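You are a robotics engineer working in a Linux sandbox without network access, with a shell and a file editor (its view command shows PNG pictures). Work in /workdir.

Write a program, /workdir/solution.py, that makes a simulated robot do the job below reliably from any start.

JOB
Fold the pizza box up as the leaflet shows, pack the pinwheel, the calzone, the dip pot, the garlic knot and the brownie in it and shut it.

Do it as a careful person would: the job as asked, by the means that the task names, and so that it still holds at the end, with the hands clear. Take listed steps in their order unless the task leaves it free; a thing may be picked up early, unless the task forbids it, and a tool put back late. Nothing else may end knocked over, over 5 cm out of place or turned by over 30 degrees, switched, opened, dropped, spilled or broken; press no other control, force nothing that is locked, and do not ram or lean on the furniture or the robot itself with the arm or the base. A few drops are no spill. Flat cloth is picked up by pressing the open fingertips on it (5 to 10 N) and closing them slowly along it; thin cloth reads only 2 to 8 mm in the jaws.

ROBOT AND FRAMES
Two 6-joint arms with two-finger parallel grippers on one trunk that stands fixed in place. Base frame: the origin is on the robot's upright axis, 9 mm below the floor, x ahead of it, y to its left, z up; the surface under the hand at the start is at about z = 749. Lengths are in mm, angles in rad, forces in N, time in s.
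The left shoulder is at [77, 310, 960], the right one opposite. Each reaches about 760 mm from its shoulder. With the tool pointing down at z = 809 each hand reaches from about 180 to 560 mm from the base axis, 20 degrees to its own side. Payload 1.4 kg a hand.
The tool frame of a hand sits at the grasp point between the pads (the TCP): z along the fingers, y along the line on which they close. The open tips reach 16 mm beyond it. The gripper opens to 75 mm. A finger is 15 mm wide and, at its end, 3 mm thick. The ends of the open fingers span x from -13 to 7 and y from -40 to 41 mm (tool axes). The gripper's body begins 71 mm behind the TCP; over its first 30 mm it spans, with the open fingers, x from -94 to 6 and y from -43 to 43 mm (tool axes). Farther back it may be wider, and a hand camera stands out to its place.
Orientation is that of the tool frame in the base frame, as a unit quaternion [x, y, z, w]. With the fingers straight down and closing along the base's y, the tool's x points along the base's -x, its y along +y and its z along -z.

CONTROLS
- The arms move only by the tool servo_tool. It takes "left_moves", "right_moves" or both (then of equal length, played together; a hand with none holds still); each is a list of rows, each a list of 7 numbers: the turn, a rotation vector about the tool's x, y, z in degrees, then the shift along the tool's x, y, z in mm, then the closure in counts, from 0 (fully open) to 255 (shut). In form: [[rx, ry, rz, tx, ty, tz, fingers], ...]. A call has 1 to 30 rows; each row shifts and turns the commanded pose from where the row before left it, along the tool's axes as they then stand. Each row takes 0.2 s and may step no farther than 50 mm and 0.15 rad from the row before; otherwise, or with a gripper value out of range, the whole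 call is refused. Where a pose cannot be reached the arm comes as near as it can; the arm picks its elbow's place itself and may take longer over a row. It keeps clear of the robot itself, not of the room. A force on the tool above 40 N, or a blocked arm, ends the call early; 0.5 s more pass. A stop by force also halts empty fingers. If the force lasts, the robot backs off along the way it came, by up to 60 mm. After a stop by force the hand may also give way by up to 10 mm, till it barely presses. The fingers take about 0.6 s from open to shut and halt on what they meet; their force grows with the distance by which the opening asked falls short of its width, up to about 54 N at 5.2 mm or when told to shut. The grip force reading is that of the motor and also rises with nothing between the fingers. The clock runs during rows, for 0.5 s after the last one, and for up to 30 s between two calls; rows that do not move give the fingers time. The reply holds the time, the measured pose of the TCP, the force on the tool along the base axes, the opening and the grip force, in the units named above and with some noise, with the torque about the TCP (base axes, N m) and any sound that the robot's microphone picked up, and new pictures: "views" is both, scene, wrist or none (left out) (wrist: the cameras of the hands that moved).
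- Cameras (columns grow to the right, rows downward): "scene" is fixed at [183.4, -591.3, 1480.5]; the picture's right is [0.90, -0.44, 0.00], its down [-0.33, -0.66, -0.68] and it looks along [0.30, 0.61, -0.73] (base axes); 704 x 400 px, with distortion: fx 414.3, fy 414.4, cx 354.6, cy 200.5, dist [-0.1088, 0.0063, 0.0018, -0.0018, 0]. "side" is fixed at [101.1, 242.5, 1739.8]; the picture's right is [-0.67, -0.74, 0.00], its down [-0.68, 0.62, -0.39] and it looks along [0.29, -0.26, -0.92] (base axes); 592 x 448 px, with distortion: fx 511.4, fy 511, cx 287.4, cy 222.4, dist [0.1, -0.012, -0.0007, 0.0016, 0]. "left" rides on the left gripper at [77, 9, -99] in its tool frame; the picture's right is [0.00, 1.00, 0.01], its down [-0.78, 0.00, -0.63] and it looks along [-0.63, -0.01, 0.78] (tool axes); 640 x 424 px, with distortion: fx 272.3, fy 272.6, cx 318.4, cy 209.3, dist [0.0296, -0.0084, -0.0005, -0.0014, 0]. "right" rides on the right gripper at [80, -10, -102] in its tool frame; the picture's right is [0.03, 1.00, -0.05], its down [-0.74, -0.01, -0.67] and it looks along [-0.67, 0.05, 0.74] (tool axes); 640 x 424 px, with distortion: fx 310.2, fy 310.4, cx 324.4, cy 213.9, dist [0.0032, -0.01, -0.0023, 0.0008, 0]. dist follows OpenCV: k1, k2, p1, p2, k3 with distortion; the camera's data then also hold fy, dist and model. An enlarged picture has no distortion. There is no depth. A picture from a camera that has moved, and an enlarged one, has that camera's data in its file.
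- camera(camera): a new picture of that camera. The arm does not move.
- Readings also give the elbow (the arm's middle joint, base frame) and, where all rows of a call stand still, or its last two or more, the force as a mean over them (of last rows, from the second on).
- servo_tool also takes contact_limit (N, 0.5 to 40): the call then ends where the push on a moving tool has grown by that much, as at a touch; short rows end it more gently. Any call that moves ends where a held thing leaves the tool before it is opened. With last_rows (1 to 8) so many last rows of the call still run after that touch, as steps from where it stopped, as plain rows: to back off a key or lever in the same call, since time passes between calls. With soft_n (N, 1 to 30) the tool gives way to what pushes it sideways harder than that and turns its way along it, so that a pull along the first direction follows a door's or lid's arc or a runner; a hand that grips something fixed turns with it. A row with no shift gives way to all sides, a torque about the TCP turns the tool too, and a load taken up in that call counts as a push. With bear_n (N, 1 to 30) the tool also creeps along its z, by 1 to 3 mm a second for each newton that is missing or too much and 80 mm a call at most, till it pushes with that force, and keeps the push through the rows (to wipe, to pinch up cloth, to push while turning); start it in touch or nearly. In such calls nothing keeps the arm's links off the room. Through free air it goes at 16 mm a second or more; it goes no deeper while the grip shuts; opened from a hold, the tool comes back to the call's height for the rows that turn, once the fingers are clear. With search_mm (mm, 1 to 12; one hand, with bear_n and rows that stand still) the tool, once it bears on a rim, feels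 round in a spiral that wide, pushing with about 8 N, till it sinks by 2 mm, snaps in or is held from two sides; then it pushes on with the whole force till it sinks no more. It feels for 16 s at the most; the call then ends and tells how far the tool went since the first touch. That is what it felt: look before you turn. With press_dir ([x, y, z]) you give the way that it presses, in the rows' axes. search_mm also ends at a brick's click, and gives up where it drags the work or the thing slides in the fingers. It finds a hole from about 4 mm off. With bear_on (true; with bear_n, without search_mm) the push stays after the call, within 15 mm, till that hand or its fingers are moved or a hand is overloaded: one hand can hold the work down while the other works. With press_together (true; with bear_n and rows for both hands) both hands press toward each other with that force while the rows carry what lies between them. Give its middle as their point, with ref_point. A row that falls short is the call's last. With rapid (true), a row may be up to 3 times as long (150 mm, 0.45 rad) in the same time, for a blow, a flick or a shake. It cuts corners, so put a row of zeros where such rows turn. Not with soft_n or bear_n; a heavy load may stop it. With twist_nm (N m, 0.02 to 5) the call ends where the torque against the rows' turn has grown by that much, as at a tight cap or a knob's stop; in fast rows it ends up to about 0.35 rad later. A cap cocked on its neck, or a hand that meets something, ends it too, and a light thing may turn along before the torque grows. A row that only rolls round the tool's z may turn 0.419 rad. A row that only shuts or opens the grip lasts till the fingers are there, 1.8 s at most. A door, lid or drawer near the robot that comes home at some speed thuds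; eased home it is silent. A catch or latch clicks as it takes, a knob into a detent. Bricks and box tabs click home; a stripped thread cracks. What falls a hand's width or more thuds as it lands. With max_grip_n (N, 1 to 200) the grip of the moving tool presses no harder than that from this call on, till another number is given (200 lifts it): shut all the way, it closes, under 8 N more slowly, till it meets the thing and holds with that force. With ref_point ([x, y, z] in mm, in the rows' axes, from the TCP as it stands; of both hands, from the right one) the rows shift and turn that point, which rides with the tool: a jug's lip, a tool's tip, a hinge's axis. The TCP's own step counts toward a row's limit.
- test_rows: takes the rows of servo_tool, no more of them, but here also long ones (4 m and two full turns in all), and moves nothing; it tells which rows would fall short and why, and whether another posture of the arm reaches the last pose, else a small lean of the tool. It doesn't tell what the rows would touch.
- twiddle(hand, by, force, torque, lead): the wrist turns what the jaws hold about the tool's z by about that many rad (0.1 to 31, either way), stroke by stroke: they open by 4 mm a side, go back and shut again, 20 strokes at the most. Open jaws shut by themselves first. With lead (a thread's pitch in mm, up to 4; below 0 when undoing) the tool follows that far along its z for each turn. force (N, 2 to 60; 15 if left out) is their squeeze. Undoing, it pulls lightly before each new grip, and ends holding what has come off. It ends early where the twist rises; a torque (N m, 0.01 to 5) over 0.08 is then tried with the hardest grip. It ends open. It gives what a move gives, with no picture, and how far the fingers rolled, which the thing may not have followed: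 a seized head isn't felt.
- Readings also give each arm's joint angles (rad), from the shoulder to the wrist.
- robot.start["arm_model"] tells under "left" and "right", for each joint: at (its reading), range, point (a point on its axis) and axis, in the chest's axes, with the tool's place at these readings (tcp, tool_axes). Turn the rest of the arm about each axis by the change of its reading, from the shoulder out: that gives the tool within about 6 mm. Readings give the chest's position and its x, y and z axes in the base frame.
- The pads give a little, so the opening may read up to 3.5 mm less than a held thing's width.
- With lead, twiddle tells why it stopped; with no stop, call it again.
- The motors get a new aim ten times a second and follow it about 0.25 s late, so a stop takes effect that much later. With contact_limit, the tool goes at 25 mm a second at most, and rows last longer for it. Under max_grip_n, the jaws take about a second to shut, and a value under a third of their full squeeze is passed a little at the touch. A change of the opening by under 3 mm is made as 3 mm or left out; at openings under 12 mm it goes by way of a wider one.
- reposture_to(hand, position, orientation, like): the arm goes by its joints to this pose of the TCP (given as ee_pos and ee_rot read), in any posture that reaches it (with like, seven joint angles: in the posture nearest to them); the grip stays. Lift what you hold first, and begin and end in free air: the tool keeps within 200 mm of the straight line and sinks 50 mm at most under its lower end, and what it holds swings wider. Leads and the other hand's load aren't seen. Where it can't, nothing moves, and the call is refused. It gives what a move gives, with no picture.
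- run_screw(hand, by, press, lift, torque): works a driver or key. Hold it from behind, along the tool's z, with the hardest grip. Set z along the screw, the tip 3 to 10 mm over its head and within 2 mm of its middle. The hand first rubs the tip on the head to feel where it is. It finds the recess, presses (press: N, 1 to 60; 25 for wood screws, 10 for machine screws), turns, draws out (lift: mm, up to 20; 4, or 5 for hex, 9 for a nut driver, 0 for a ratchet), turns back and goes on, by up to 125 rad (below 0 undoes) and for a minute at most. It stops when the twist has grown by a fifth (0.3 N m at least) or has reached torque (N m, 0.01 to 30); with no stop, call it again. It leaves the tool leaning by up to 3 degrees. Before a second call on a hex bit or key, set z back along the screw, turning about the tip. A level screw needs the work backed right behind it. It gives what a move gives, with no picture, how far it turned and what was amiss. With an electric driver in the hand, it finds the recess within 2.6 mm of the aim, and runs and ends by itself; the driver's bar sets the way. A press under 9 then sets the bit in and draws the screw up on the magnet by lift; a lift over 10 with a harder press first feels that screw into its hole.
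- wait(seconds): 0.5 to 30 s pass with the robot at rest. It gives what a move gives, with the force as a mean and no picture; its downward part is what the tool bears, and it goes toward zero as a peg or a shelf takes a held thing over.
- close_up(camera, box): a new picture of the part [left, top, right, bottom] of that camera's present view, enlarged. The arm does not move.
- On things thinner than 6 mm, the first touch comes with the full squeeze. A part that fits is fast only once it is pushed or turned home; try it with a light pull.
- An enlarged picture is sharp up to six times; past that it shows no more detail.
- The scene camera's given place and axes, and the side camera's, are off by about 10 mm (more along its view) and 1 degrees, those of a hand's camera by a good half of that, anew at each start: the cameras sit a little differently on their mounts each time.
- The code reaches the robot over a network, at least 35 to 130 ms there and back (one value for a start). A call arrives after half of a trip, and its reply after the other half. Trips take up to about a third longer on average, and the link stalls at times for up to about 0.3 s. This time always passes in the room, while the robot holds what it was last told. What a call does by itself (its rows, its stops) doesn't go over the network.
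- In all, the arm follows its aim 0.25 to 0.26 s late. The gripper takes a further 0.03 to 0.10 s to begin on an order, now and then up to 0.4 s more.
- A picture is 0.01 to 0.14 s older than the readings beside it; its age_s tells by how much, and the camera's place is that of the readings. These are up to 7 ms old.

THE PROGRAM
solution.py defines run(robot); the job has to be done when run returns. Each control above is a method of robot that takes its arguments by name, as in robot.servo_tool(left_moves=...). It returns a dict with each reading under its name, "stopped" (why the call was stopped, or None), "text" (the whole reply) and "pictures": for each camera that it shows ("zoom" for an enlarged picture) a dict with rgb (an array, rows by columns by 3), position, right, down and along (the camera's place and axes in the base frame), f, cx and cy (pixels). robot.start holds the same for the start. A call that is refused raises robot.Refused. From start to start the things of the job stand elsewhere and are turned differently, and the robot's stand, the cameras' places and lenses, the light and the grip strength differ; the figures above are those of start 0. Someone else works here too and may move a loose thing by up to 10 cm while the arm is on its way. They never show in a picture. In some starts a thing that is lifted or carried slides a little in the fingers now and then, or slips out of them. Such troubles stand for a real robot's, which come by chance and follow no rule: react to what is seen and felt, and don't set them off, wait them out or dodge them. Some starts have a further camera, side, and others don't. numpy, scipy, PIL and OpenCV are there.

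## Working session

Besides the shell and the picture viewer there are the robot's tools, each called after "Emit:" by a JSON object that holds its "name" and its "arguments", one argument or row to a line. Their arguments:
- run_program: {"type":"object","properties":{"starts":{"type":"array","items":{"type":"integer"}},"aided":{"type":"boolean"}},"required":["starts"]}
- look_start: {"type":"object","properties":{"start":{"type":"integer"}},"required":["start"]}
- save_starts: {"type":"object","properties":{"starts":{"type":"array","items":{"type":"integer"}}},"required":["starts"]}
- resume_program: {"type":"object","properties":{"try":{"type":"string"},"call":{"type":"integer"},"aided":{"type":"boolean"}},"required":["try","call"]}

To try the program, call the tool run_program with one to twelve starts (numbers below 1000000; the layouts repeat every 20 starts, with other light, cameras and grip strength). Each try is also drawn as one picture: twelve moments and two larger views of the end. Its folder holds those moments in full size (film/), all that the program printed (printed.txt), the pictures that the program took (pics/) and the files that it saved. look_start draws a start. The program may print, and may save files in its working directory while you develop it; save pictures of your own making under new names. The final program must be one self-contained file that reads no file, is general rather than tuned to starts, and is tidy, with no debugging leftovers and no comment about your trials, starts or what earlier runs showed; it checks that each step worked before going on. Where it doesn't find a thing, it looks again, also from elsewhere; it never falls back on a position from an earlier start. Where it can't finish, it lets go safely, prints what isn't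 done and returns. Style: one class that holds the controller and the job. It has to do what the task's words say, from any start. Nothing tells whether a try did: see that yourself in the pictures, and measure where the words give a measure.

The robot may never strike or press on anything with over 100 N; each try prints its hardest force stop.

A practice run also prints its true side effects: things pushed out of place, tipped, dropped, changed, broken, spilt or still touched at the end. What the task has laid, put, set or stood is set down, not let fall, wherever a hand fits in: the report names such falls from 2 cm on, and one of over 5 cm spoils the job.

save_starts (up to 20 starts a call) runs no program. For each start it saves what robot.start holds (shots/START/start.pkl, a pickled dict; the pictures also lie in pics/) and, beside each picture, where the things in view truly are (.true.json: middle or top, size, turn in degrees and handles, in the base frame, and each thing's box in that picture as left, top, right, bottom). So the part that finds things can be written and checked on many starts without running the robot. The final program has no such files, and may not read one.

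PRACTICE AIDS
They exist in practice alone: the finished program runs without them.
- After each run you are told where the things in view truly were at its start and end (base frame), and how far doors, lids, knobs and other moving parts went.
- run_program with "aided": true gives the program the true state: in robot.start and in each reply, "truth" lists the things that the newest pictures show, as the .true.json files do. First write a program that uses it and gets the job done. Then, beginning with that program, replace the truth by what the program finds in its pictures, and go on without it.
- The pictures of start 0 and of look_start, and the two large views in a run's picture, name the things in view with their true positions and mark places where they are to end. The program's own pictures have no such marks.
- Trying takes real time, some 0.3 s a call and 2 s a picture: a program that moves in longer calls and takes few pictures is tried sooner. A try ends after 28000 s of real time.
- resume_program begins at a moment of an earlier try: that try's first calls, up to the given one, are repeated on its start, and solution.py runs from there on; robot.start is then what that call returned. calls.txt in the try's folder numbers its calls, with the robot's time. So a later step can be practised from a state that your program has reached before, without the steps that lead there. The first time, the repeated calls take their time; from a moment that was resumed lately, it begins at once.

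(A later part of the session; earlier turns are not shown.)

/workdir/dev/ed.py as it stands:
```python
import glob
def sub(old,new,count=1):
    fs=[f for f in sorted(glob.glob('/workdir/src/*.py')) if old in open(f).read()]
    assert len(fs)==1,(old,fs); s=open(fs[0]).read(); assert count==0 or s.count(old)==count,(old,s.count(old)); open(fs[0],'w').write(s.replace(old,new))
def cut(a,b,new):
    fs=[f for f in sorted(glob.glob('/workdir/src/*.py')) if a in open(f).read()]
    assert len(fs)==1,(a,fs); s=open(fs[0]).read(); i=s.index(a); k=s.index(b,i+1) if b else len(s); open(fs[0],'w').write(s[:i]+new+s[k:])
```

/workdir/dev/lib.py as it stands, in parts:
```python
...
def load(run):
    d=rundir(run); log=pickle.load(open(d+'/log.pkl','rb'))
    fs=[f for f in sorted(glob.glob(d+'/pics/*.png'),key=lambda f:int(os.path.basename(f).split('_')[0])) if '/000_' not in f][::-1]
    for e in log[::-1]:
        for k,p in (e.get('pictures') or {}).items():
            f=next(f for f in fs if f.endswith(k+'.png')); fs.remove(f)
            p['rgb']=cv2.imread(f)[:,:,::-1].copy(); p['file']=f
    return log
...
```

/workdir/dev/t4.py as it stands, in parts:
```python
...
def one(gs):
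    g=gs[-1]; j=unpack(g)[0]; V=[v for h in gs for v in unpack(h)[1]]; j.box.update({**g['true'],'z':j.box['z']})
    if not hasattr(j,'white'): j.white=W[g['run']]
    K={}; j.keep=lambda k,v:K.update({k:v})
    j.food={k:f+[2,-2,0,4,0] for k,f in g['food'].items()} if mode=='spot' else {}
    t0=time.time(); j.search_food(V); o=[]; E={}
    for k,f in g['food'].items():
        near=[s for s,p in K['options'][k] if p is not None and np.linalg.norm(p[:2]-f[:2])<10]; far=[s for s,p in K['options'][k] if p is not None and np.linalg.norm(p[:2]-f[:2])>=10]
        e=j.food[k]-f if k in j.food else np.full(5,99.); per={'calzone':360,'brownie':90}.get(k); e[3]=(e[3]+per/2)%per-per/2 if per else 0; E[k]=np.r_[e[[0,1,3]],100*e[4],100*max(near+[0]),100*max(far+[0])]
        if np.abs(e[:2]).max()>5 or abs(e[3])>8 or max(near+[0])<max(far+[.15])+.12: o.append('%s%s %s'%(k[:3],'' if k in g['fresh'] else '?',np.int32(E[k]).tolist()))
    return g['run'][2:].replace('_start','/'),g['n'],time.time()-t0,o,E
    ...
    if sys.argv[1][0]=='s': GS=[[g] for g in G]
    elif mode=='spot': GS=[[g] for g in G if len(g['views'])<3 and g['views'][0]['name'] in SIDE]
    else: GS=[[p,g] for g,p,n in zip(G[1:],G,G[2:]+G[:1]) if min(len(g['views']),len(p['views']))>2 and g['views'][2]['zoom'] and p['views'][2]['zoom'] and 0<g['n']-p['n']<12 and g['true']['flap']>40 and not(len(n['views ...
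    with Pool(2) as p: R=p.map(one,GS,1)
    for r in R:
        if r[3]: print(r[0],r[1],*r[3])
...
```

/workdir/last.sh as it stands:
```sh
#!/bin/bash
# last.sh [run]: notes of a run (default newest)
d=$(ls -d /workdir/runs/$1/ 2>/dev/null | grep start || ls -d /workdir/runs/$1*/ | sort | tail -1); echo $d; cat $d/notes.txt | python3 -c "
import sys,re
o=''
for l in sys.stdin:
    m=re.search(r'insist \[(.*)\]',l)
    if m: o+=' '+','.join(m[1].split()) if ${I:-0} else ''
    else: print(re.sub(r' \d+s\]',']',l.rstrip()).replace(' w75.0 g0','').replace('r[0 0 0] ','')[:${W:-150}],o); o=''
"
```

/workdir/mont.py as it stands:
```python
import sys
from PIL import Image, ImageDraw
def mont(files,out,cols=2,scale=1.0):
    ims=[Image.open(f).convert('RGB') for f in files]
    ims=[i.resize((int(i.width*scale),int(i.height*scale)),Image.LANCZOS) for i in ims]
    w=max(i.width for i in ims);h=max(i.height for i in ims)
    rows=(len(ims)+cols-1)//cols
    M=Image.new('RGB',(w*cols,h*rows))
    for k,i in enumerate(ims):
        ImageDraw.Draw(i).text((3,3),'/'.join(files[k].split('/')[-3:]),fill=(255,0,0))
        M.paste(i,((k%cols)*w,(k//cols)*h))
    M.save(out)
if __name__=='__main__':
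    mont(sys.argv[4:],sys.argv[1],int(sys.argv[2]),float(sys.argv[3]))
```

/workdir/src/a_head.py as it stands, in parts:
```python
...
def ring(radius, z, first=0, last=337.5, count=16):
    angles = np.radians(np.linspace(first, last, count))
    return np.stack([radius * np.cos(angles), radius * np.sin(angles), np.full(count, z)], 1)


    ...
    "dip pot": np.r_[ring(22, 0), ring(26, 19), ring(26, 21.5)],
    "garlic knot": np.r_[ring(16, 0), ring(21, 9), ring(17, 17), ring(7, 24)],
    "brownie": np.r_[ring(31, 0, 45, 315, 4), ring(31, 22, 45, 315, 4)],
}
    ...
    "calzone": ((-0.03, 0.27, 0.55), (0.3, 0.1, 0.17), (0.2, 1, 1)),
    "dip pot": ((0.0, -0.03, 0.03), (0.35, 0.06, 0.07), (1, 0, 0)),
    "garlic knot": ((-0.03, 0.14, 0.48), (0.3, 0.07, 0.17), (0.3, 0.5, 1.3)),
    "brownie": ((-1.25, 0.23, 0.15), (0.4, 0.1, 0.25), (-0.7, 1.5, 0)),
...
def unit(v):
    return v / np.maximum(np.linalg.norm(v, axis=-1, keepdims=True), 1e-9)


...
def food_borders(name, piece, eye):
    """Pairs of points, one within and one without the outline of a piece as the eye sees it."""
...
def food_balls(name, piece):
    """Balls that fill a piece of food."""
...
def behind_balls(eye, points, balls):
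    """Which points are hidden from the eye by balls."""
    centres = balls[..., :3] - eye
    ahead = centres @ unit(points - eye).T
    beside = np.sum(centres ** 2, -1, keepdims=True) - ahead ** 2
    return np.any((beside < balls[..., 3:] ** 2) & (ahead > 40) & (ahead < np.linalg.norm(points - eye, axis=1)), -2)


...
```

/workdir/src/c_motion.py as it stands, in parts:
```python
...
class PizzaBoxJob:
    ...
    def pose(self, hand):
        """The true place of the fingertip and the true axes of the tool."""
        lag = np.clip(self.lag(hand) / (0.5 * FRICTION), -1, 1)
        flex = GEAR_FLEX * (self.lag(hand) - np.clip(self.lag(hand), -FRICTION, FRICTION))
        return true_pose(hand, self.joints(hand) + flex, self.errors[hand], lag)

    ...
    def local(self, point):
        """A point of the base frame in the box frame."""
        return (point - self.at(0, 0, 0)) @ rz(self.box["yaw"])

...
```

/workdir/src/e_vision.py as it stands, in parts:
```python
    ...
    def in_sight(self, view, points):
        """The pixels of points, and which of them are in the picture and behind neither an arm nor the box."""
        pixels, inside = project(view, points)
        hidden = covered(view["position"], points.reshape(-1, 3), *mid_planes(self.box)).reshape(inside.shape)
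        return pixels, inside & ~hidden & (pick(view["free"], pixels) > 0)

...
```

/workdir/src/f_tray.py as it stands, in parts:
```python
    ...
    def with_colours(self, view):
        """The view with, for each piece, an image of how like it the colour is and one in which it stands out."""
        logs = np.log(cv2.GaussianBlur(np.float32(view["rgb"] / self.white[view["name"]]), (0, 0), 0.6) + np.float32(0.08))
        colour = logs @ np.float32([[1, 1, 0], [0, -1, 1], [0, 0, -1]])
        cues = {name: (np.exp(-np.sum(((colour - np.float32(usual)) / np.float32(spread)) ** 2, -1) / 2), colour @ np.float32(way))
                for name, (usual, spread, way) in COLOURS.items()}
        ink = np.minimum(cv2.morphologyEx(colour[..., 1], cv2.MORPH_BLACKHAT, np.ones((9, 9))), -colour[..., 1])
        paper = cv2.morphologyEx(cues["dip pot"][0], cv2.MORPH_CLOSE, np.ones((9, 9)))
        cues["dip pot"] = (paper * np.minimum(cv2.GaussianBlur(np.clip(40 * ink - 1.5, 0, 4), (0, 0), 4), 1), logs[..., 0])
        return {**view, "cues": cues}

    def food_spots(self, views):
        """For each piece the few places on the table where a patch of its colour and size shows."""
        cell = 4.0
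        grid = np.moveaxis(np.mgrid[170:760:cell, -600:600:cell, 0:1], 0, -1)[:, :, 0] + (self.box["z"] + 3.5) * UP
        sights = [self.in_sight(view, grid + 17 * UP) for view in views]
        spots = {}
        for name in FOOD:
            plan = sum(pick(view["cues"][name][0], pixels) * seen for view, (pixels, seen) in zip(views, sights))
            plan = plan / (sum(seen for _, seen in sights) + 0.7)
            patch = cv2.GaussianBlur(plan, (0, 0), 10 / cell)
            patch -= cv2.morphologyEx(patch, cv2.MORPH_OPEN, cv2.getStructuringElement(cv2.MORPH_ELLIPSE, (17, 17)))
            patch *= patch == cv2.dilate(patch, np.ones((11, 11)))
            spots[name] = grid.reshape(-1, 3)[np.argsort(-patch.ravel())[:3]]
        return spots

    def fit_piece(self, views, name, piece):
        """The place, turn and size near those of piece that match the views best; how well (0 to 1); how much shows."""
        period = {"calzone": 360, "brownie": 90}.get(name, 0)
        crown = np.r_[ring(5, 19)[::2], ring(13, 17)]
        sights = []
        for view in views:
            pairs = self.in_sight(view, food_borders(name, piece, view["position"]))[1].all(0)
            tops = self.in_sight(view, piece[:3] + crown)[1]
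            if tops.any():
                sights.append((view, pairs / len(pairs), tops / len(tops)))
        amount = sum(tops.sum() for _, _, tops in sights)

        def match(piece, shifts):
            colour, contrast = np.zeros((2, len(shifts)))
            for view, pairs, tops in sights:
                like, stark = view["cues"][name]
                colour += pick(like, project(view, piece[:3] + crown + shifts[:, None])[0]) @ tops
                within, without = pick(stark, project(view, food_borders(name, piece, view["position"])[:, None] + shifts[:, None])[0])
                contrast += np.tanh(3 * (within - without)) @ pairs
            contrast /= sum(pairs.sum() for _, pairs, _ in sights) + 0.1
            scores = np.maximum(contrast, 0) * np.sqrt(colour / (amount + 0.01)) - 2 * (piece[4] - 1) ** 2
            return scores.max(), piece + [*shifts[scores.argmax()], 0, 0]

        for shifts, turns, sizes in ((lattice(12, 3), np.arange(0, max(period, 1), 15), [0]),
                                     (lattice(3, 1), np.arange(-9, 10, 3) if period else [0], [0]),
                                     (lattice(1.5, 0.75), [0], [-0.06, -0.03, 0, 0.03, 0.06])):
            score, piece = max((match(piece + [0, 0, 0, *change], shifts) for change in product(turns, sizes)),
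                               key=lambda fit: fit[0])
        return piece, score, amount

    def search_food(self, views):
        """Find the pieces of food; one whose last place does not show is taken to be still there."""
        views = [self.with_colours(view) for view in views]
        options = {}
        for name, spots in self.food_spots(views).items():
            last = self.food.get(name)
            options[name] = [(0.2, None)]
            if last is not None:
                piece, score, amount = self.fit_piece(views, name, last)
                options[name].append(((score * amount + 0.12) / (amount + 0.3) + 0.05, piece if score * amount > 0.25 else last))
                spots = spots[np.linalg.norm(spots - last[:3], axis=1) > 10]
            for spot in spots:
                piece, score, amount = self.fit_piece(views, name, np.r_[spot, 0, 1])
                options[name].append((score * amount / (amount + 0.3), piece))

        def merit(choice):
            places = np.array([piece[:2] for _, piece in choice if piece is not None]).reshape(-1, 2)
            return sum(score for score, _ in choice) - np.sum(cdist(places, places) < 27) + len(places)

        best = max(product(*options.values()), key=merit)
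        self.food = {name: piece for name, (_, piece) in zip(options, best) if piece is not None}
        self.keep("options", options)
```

View /tmp/m.png

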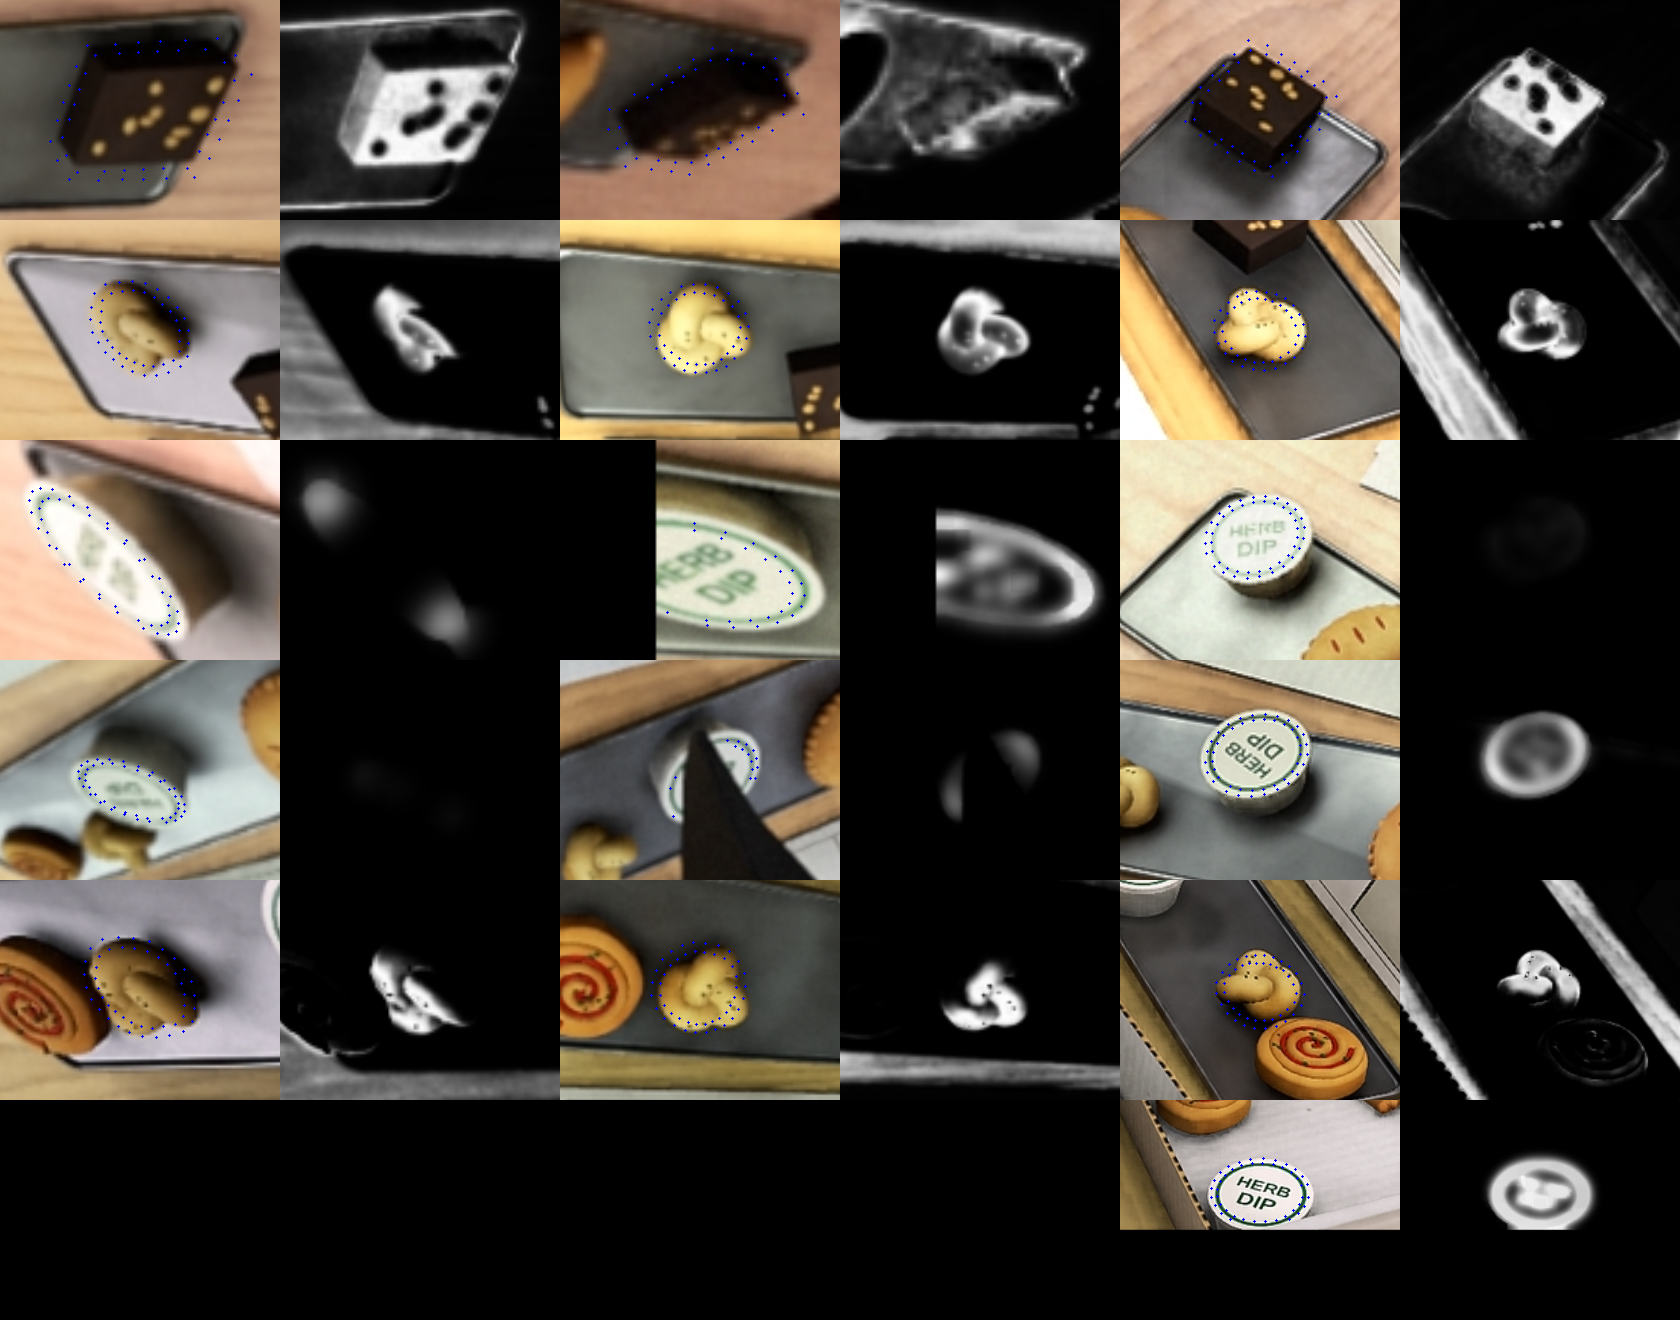

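```bash
cd /workdir && export OMP_NUM_THREADS=1; cat > /tmp/e.py <<'EOF'
exec(open('/workdir/dev/ed.py').read())
cut('''        ink = np.minimum(cv2.morphologyEx(''','''        return {**view, "cues": cues}''','''        lines = cv2.morphologyEx(colour, cv2.MORPH_BLACKHAT, np.ones((9, 9)))
        ink = np.clip(np.minimum(12 * lines[..., 0], 40 * lines[..., 1]) - 0.6, 0, 1) * (colour[..., 1] < 0.03)
        paper = cv2.morphologyEx(cues["dip pot"][0], cv2.MORPH_CLOSE, np.ones((9, 9)))
        cues["dip pot"] = (paper * np.minimum(5 * cv2.GaussianBlur(ink * paper, (0, 0), 5), 1), cues["dip pot"][1])
''')
sub('''(0.35, 0.06, 0.07), (1, 0, 0))''','''(0.4, 0.1, 0.13), (2.5, 0, 0))''')
sub("np.argsort(-patch.ravel())[:3]]","np.argsort(-patch.ravel())[:12]]")
sub('''        best = max(product(*options.values()), key=merit)''','''        best = max(product(*(sorted(some, key=lambda option: -option[0])[:4] for some in options.values())), key=merit)''')
sub('''"garlic knot": ((-0.03, 0.14, 0.48), (0.3, 0.07, 0.17)''','''"garlic knot": ((-0.08, 0.12, 0.5), (0.35, 0.08, 0.2)''')
sub('''"brownie": np.r_[ring(31, 0, 45, 315, 4), ring(31, 22, 45, 315, 4)],''','''"brownie": np.r_[ring(31, 0, 45, 315, 4), ring(30, 22, 45, 315, 4)],''')
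EOF
python3 /tmp/e.py; python3 dev/t4.py s0; python3 dev/t4.py 059;  python3 dev/t4.py 059 spot
```

```text
6/2 94 gar [4, -1, 0, 1, 48, 40]
7/1 96 cal [3, 2, 3, 2, 55, 47] gar [0, 0, 0, 1, 51, 40]
7/10 94 gar [1, -1, 0, 4, 50, 38]
7/16 96 gar [2, 0, 0, 4, 50, 39]
9/10 94 gar [2, 2, 0, 1, 47, 39]
9/12 94 cal [-5, 2, -3, -4, 72, 27] bro [-5, 6, -1, -2, 64, 21]
9/13 98 dip [99, 99, 0, 9900, 18, 2]
9/15 96 gar [2, -6, 0, -5, 39, 19]
9/6 96 cal [1, -5, 3, -1, 59, 29]
15 time 1.4462974866231282
pinwheel     median [-1.1 -0.6  0.  -0.1 66.5 33.9] mad [0.9 2.7 0.  2.7 2.2 8.8]
calzone      median [ 0.2 -0.9  0.  -0.5 68.5 36.9] mad [2.6 2.3 1.5 3.8 5.3 6.5]
dip pot      median [-1.2  0.6  0.   2.2 58.5  3. ] mad [ 1.2  1.4  0.   0.9 15.9  0.8]
garlic knot  median [ 0.8 -1.1  0.   1.1 49.5 28.7] mad [1.7 2.2 0.  4.4 3.7 6.6]
brownie      median [-1.8  0.5 -1.  -1.8 62.7 20.1] mad [ 1.5  1.3  1.5  1.2  2.5 11.1]
9/10 1045 cal [6, 2, 6, -3, 61, 41] gar [2, 0, 0, 4, 50, 38]
9/19 1497 dip [0, 0, 0, -2, 24, 4]
10 time 2.0156639337539675
pinwheel     median [-0.2 -0.2  0.   2.9 63.  32.6] mad [1.  2.1 0.  2.9 2.2 5.2]
calzone      median [-1.  -0.3 -0.5 -3.4 65.1 41.9] mad [1.9 0.6 3.  2.9 5.8 5.6]
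dip pot      median [-1.1  0.3  0.   0.2 50.8  4. ] mad [ 1.3  2.1  0.   1.6 11.7  1.6]
garlic knot  median [ 0.1 -0.7  0.  -0.6 50.8 29.2] mad [2.7 2.  0.  0.9 3.1 4.4]
brownie      median [-1.2  0.4 -1.5 -1.5 61.1 23.1] mad [1.  2.8 2.2 2.8 4.9 4.4]
9/10 1055 pin [4, -6, 0, 0, 67, 32] cal [2, 0, 10, -3, 62, 36] gar [7, -16, 0, -3, 0, 43]
9/10 1064 pin [4, -12, 0, 0, 0, 65] cal [-7, -12, -32, -3, 0, 53] dip [2, -14, 0, 3, 0, 48]
9/10 1096 cal [2, -2, 4, 0, 45, 43]
9/10 1101 cal [1, -12, -5, -3, 0, 66] dip [2, -2, 0, 0, 21, 13] gar [2, -1, 0, 0, 30, 36] bro [2, -2, 4, 0, 54, 44]
9/10 1110 pin [2, -2, 0, 0, 45, 36] cal [6, -18, -5, -6, 0, 64] dip [99, 99, 0, 9900, 14, 5] gar [-53, 203, 0, 4, 14, 40] bro [-2, -11, 10, 0, 0, 55]
9/11 1038 cal [7, -6, -35, 0, 50, 15]
9/11 1047 cal [10, -3, -32, 0, 34, 46] dip [5, 7, 0, 6, 53, 4]
9/11 1079 cal [4, -1, 4, -6, 67, 57] gar [11, -2, 0, 0, 0, 63]
9/11 1084 pin [2, -2, 0, 0, 45, 37] bro [9, 5, -20, 0, 47, 60]
9/11 1093 pin [2, -2, 0, 0, 45, 37]
9/11 1125 pin [11, 0, 0, 3, 0, 74] cal [0, -12, -47, 0, 0, 70]
9/11 1139 bro [2, -2, 4, 0, 45, 37]
9/11 1173 cal [2, -2, 4, 0, 45, 36] gar [2, -2, 0, 0, 45, 42]
9/11 1178 cal [2, -2, 4, 0, 45, 34] gar [7, -8, 0, 0, 0, 56]
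9/11 1187 pin [2, -2, 0, 0, 45, 34] gar [9, -14, 0, -6, 0, 39]
9/11 1219 cal [2, -2, 4, 0, 45, 41] gar [-8, -6, 0, -6, 0, 54]
9/11 1267 pin [5, 0, 0, 3, 71, 28] cal [1, -15, -65, -3, 0, 64]
9/13 1003 pin [14, 0, 0, 5, 0, 66] cal [2, -2, 4, 0, 45, 53]
9/13 1012 pin [18, 0, 0, 5, 0, 66] cal [2, -2, 4, 0, 45, 45]
9/13 1044 pin [4, -6, 0, 5, 70, 22] cal [2, -2, 4, 0, 45, 48]
9/13 1049 gar [2, -6, 0, -3, 43, 23]
9/13 1058 pin [2, -2, 0, 0, 45, 37] gar [5, -10, 0, 6, 0, 45]
9/13 1095 gar [1, -11, 0, 0, 0, 67]
9/13 1124 gar [1, -11, 0, -3, 0, 65]
9/13 1133 gar [4, -18, 0, -3, 0, 64]
9/13 1165 cal [2, -2, 4, 0, 45, 45]
9/13 1170 gar [0, -7, 0, 3, 64, 14]
9/13 1179 gar [4, -14, 0, 6, 0, 64]
9/13 1211 cal [2, -2, 4, 0, 45, 45]
9/13 1261 bro [-4, 6, 4, -6, 65, 13]
9/19 1265 gar [-1, 0, 0, 0, 33, 29]
9/19 1274 gar [-309, -248, 0, 0, 26, 26]
9/19 1306 gar [2, -2, 0, 0, 45, 37]
9/19 1311 pin [2, -2, 0, 0, 45, 38] gar [3, -8, 0, -6, 68, 27]
9/19 1320 pin [2, -2, 0, 0, 45, 43] cal [6, -1, -2, 0, 62, 21] gar [6, -10, 0, -3, 0, 59]
9/19 1357 gar [5, -4, 0, -3, 65, 27] bro [-1, -3, -14, 0, 54, 13]
9/19 1366 gar [6, -4, 0, -6, 62, 28]
9/19 1398 pin [2, 2, 0, -3, 54, 49] cal [0, -9, -38, 5, 64, 40] gar [8, 3, 0, 0, 59, 46]
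9/19 1403 pin [2, -2, 0, 0, 45, 39] cal [6, -14, -134, 0, 0, 52]
9/19 1412 pin [2, -2, 0, 0, 45, 41] cal [5, -12, -158, 0, 0, 59] gar [2, -2, 0, 0, 30, 26]
9/19 1446 cal [2, -2, 4, 0, 41, 35]
9/3 1142 cal [1, 6, -5, -3, 51, 36]
9/3 1151 pin [0, 7, 0, 0, 40, 30]
9/3 1183 cal [2, -2, 4, 0, 45, 35] gar [10, 0, 0, -3, 0, 57]
9/3 1188 pin [2, -2, 0, 0, 45, 34]
9/3 1197 pin [2, -2, 0, 0, 45, 46] cal [5, 2, -8, -3, 50, 36]
9/3 1234 dip [-6, -5, 0, 0, 76, 3]
9/3 1243 dip [-7, -7, 0, -3, 0, 69]
9/3 1275 dip [-1, 5, 0, 2, 77, 4]
9/3 1280 pin [0, 5, 0, 0, 53, 26] cal [2, -2, 4, 0, 45, 34] dip [2, -2, 0, 0, 32, 20]
9/3 1321 cal [2, -2, 4, 0, 45, 33]
9/3 1369 cal [2, -2, 4, 0, 45, 36]
67 time 0.603451871160251
pinwheel     median [ 2.  -2.   0.   0.  45.  26.1] mad [ 0.   0.   0.   0.   0.  13.4]
calzone      median [ 2. -2.  4.  0. 45. 29.] mad [ 0.  0.  0.  0.  0. 22.]
dip pot      median [ 2.  -2.   0.   0.  50.4  5.8] mad [ 0.7  0.7  0.   0.  18.8  3.2]
garlic knot  median [ 2.  -2.   0.   0.  45.  25.2] mad [ 0.   0.   0.   0.   3.7 12. ]
brownie      median [ 2.  -2.   4.   0.  45.  17.8] mad [0.  0.  0.  0.  1.1 6.4]
```

```bash
cd /workdir && export OMP_NUM_THREADS=1; cat > /tmp/e.py <<'EOF'
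exec(open('/workdir/dev/ed.py').read())
cut('''        sights = []
        for view in views:
            pairs = self.in_sight''','''        amount = sum(tops''','''        others = np.reshape([food_balls(other, known) for other, known in self.food.items()
                             if other != name and np.linalg.norm(known[:2] - piece[:2]) > 27], (-1, 4))

        def weights(view, points):
            hidden = behind_balls(view["position"], points.reshape(-1, 3), others).reshape(points.shape[:-1])
            steepness = np.clip(unit(view["position"] - piece[:3])[2] * 2.5 - 0.8, 0, 1)
            return (self.in_sight(view, points)[1] & ~hidden).all(0) * steepness / points.shape[1]

        sights = [(view, weights(view, food_borders(name, piece, view["position"])), tops)
                  for view in views if (tops := weights(view, piece[:3] + crown[None])).any()]
''')
sub('''"garlic knot": np.r_[ring(16, 0), ring(21, 9), ring(17, 17), ring(7, 24)],''','''"garlic knot": np.r_[ring(15, 0), ring(21, 8), ring(17, 16), ring(8, 22)],''')
EOF
python3 /tmp/e.py; python3 - <<'EOF'
s=open('/workdir/dev/t4.py').read()
s=s.replace("        if np.abs(e[:2]).max()>5 or","        if mode=='spot':\n            d=np.linalg.norm(f[:2]-j.pose(V[0]['name'])[0][:2])\n            if d<130 and np.linalg.norm(e[:2])>8 and np.abs(j.local(j.pose(V[0]['name'])[0])[:2]).max()>90: o.append('%s d%d %s'%(k[:3],d,np.int32(E[k]).tolist()))\n        elif np.abs(e[:2]).max()>5 or")
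open('/workdir/dev/t4.py','w').write(s)
EOF
python3 dev/t4.py s0 | grep -v median; python3 dev/t4.py 059;  python3 dev/t4.py 059 spot | grep -v median
```

```text
6/2 94 gar [2, 0, 0, 4, 50, 39]
7/1 96 cal [3, 2, 3, 2, 54, 50]
7/10 94 bro [-1, 0, 9, -1, 61, 29]
7/16 96 gar [2, 0, 0, 4, 49, 37]
9/12 94 bro [-5, 5, -1, -2, 62, 15]
9/6 96 cal [1, -5, 3, -1, 59, 28]
15 time 1.2464067459106445
9/10 1045 cal [6, 2, 3, -3, 59, 39]
9/13 1270 cal [-2, 0, 0, 0, 60, 48]
9/19 1497 dip [0, 0, 0, -2, 24, 5]
10 time 1.6962733268737793
pinwheel     median [-0.6 -0.2  0.   2.4 61.9 32. ] mad [1.  1.9 0.  3.7 2.9 5.8]
calzone      median [-0.4  0.  -0.5 -3.4 63.5 39.7] mad [2.4 0.6 3.  2.9 5.5 6.3]
dip pot      median [-1.2  0.3  0.   0.2 52.8  4. ] mad [ 1.3  1.9  0.   1.6 16.5  2.2]
garlic knot  median [-1.5 -0.5  0.   2.4 50.1 28.1] mad [2.3 2.7 0.  4.4 3.3 3.3]
brownie      median [-1.2  0.4 -1.  -1.1 60.8 21.5] mad [1.  2.  2.2 2.8 5.9 3.6]
9/10 1064 cal d68 [-7, -12, -32, -3, 0, 49]
9/10 1110 bro d87 [-2, -11, 10, 0, 0, 55]
9/11 1084 bro d100 [9, 5, -20, 0, 46, 60]
9/11 1178 gar d22 [9, -10, 0, 0, 0, 54]
9/19 1357 gar d118 [6, -4, 0, 0, 62, 26]
9/19 1366 gar d110 [7, -4, 0, -6, 57, 26]
67 time 0.41586691941787945
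```

```bash
cd /workdir && ls runs/059_start19; W=130 ./last.sh 059_start19 | tail -32
```

```text
calls.txt
film
film.png
kept.pkl
log.pkl
notes.txt
pics
printed.txt
solution.py
[1420]   at grip [ 0.9  1.7 -3.7] 
[1422]   gripped 40.2 42.0 
[1441]   at place [-0.4 -1.3 -1.3] 40.2 
[1446]   spot [2.2 0.5 0.5] 0 
[1446]   plan brownie left 96.0 -5 12.3 -252.0 -39.0 [-24.   4.   3.] 
[1446]   plan brownie left 96.0 -18 9.73 -251.1 -38.9 [-24.   8.   3.] 
[1446]   plan brownie left 96.0 -28 7.73 2.26 11.3 [-4. 12.  3.] 
[1446]   plan brownie left 188.0 -36 6.80 2.40 13.0 [ 0. -4.  3.] 
[1446]   plan brownie left 96.0 -44 4.07 1.39 6.93 [ 0. 20.  3.] 
[1455]   spot [ 0. -1.  0.] 0 
[1464]   spot [0. 0. 0.] 0 
[1472]   at grip [ 1.9  0.9 -0.3] 
[1474]   gripped 42.2 46.0 
[1476] !! stopped in row 8 (left hand): the held thing left the tool; the commanded pose is now the measured one 
[1476] TROUBLE the brownie has slipped from the fingers 
[1492] seen | 
[1500] food {pin: [-51  56   3], cal: [48 51  3], dip: [-54 -41   3], gar: [ 54 -55   3], bro: [203 354   4]} 
[1500]   plan brownie left 96.0 -5 13.0 -252.0 -39.0 [-20.   8.   3.] 
[1500]   plan brownie left 96.0 -18 10.4 -251.1 -38.9 [-24.   8.   3.] 
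[1500]   plan brownie left 96.0 -28 8.40 2.24 11.2 [-4. 12.  3.] 
[1500]   plan brownie left 96.0 -36 6.80 2.40 12.1 [-4. -0.  3.] 
[1500]   plan brownie left 96.0 -44 4.74 1.31 6.56 [ 0. 24.  3.] 
[1505]   spot [0. 0. 0.] 5 
[1514]   spot [0. 0. 0.] 5 
[1522]   at grip [2.3 0.8 1.1] 
[1524]   gripped 42.1 46.0 
[1526] !! stopped in row 7 (left hand): the held thing left the tool; the commanded pose is now the measured one 
[1528] TROUBLE the brownie has slipped from the fingers 
[1528]     if s.robot.troubles > LIMIT: raise RuntimeError('too many troubles') 
RuntimeError: too many troubles 
 
[1528] real 2881.6 cpu 116.3 
```

```bash
cd /workdir && cat > /tmp/v.py <<'EOF'
import pickle
L=pickle.load(open('runs/059_start19/log.pkl','rb'))
for e in L:
    if e['n'] in (1422,1424,1472,1474,1476,1524,1526,1528): print(e['n'],e['left_gripper_width'],e['left_gripper_force'],e['right_gripper_force'],e['left_ee_pos'],[l for l in e['text'].split('\n') if 'heard' in l])
T=[ (e['n'],t) for e in L for t in e.get('truth') or [] if t['name']=='brownie' and e['n']>1450]
for n,t in T[:1]+T[-1:]: print(n,t)
EOF
python3 /tmp/v.py; ls runs/059_start19/pics | sort -n | tail -4; python3 mont.py /tmp/m.png 2 1 $(ls runs/059_start19/pics/*left.png | sort -t/ -k4 -n | tail -1) $(ls runs/059_start19/film/* | tail -1)
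```

```text
1422 47.0 0.0 3.2 [232.8, 549.7, 1003.0] []
1424 47.0 0.0 2.6 [232.8, 549.7, 1003.0] []
1472 67.8 0.0 0.1 [513.1, 174.2, 774.2] []
1474 42.2 3.0 0.1 [512.9, 173.6, 774.3] []
1476 19.0 0.0 0.1 [510.7, 190.7, 842.0] []
1524 42.1 2.0 0.1 [511.3, 181.7, 772.8] []
1526 18.9 0.1 0.0 [509.9, 195.5, 828.4] []
1528 0.0 32.2 0.1 [511.5, 202.7, 854.5] []
1452 {'name': 'brownie', 'centre': [510.0, 176.0, 763.0], 'size': [46.0, 46.0, 24.0], 'yaw': 98.0, 'tilt': 0, 'foot_top_z': [751.0, 774.0]}
1528 {'name': 'brownie', 'centre': [508.0, 187.0, 765.0], 'size': [46.0, 46.0, 24.0], 'yaw': 95.0, 'tilt': 6, 'foot_top_z': [751.0, 779.0]}
1549_left.json
1549_left.png
1558_left.json
1558_left.png
```

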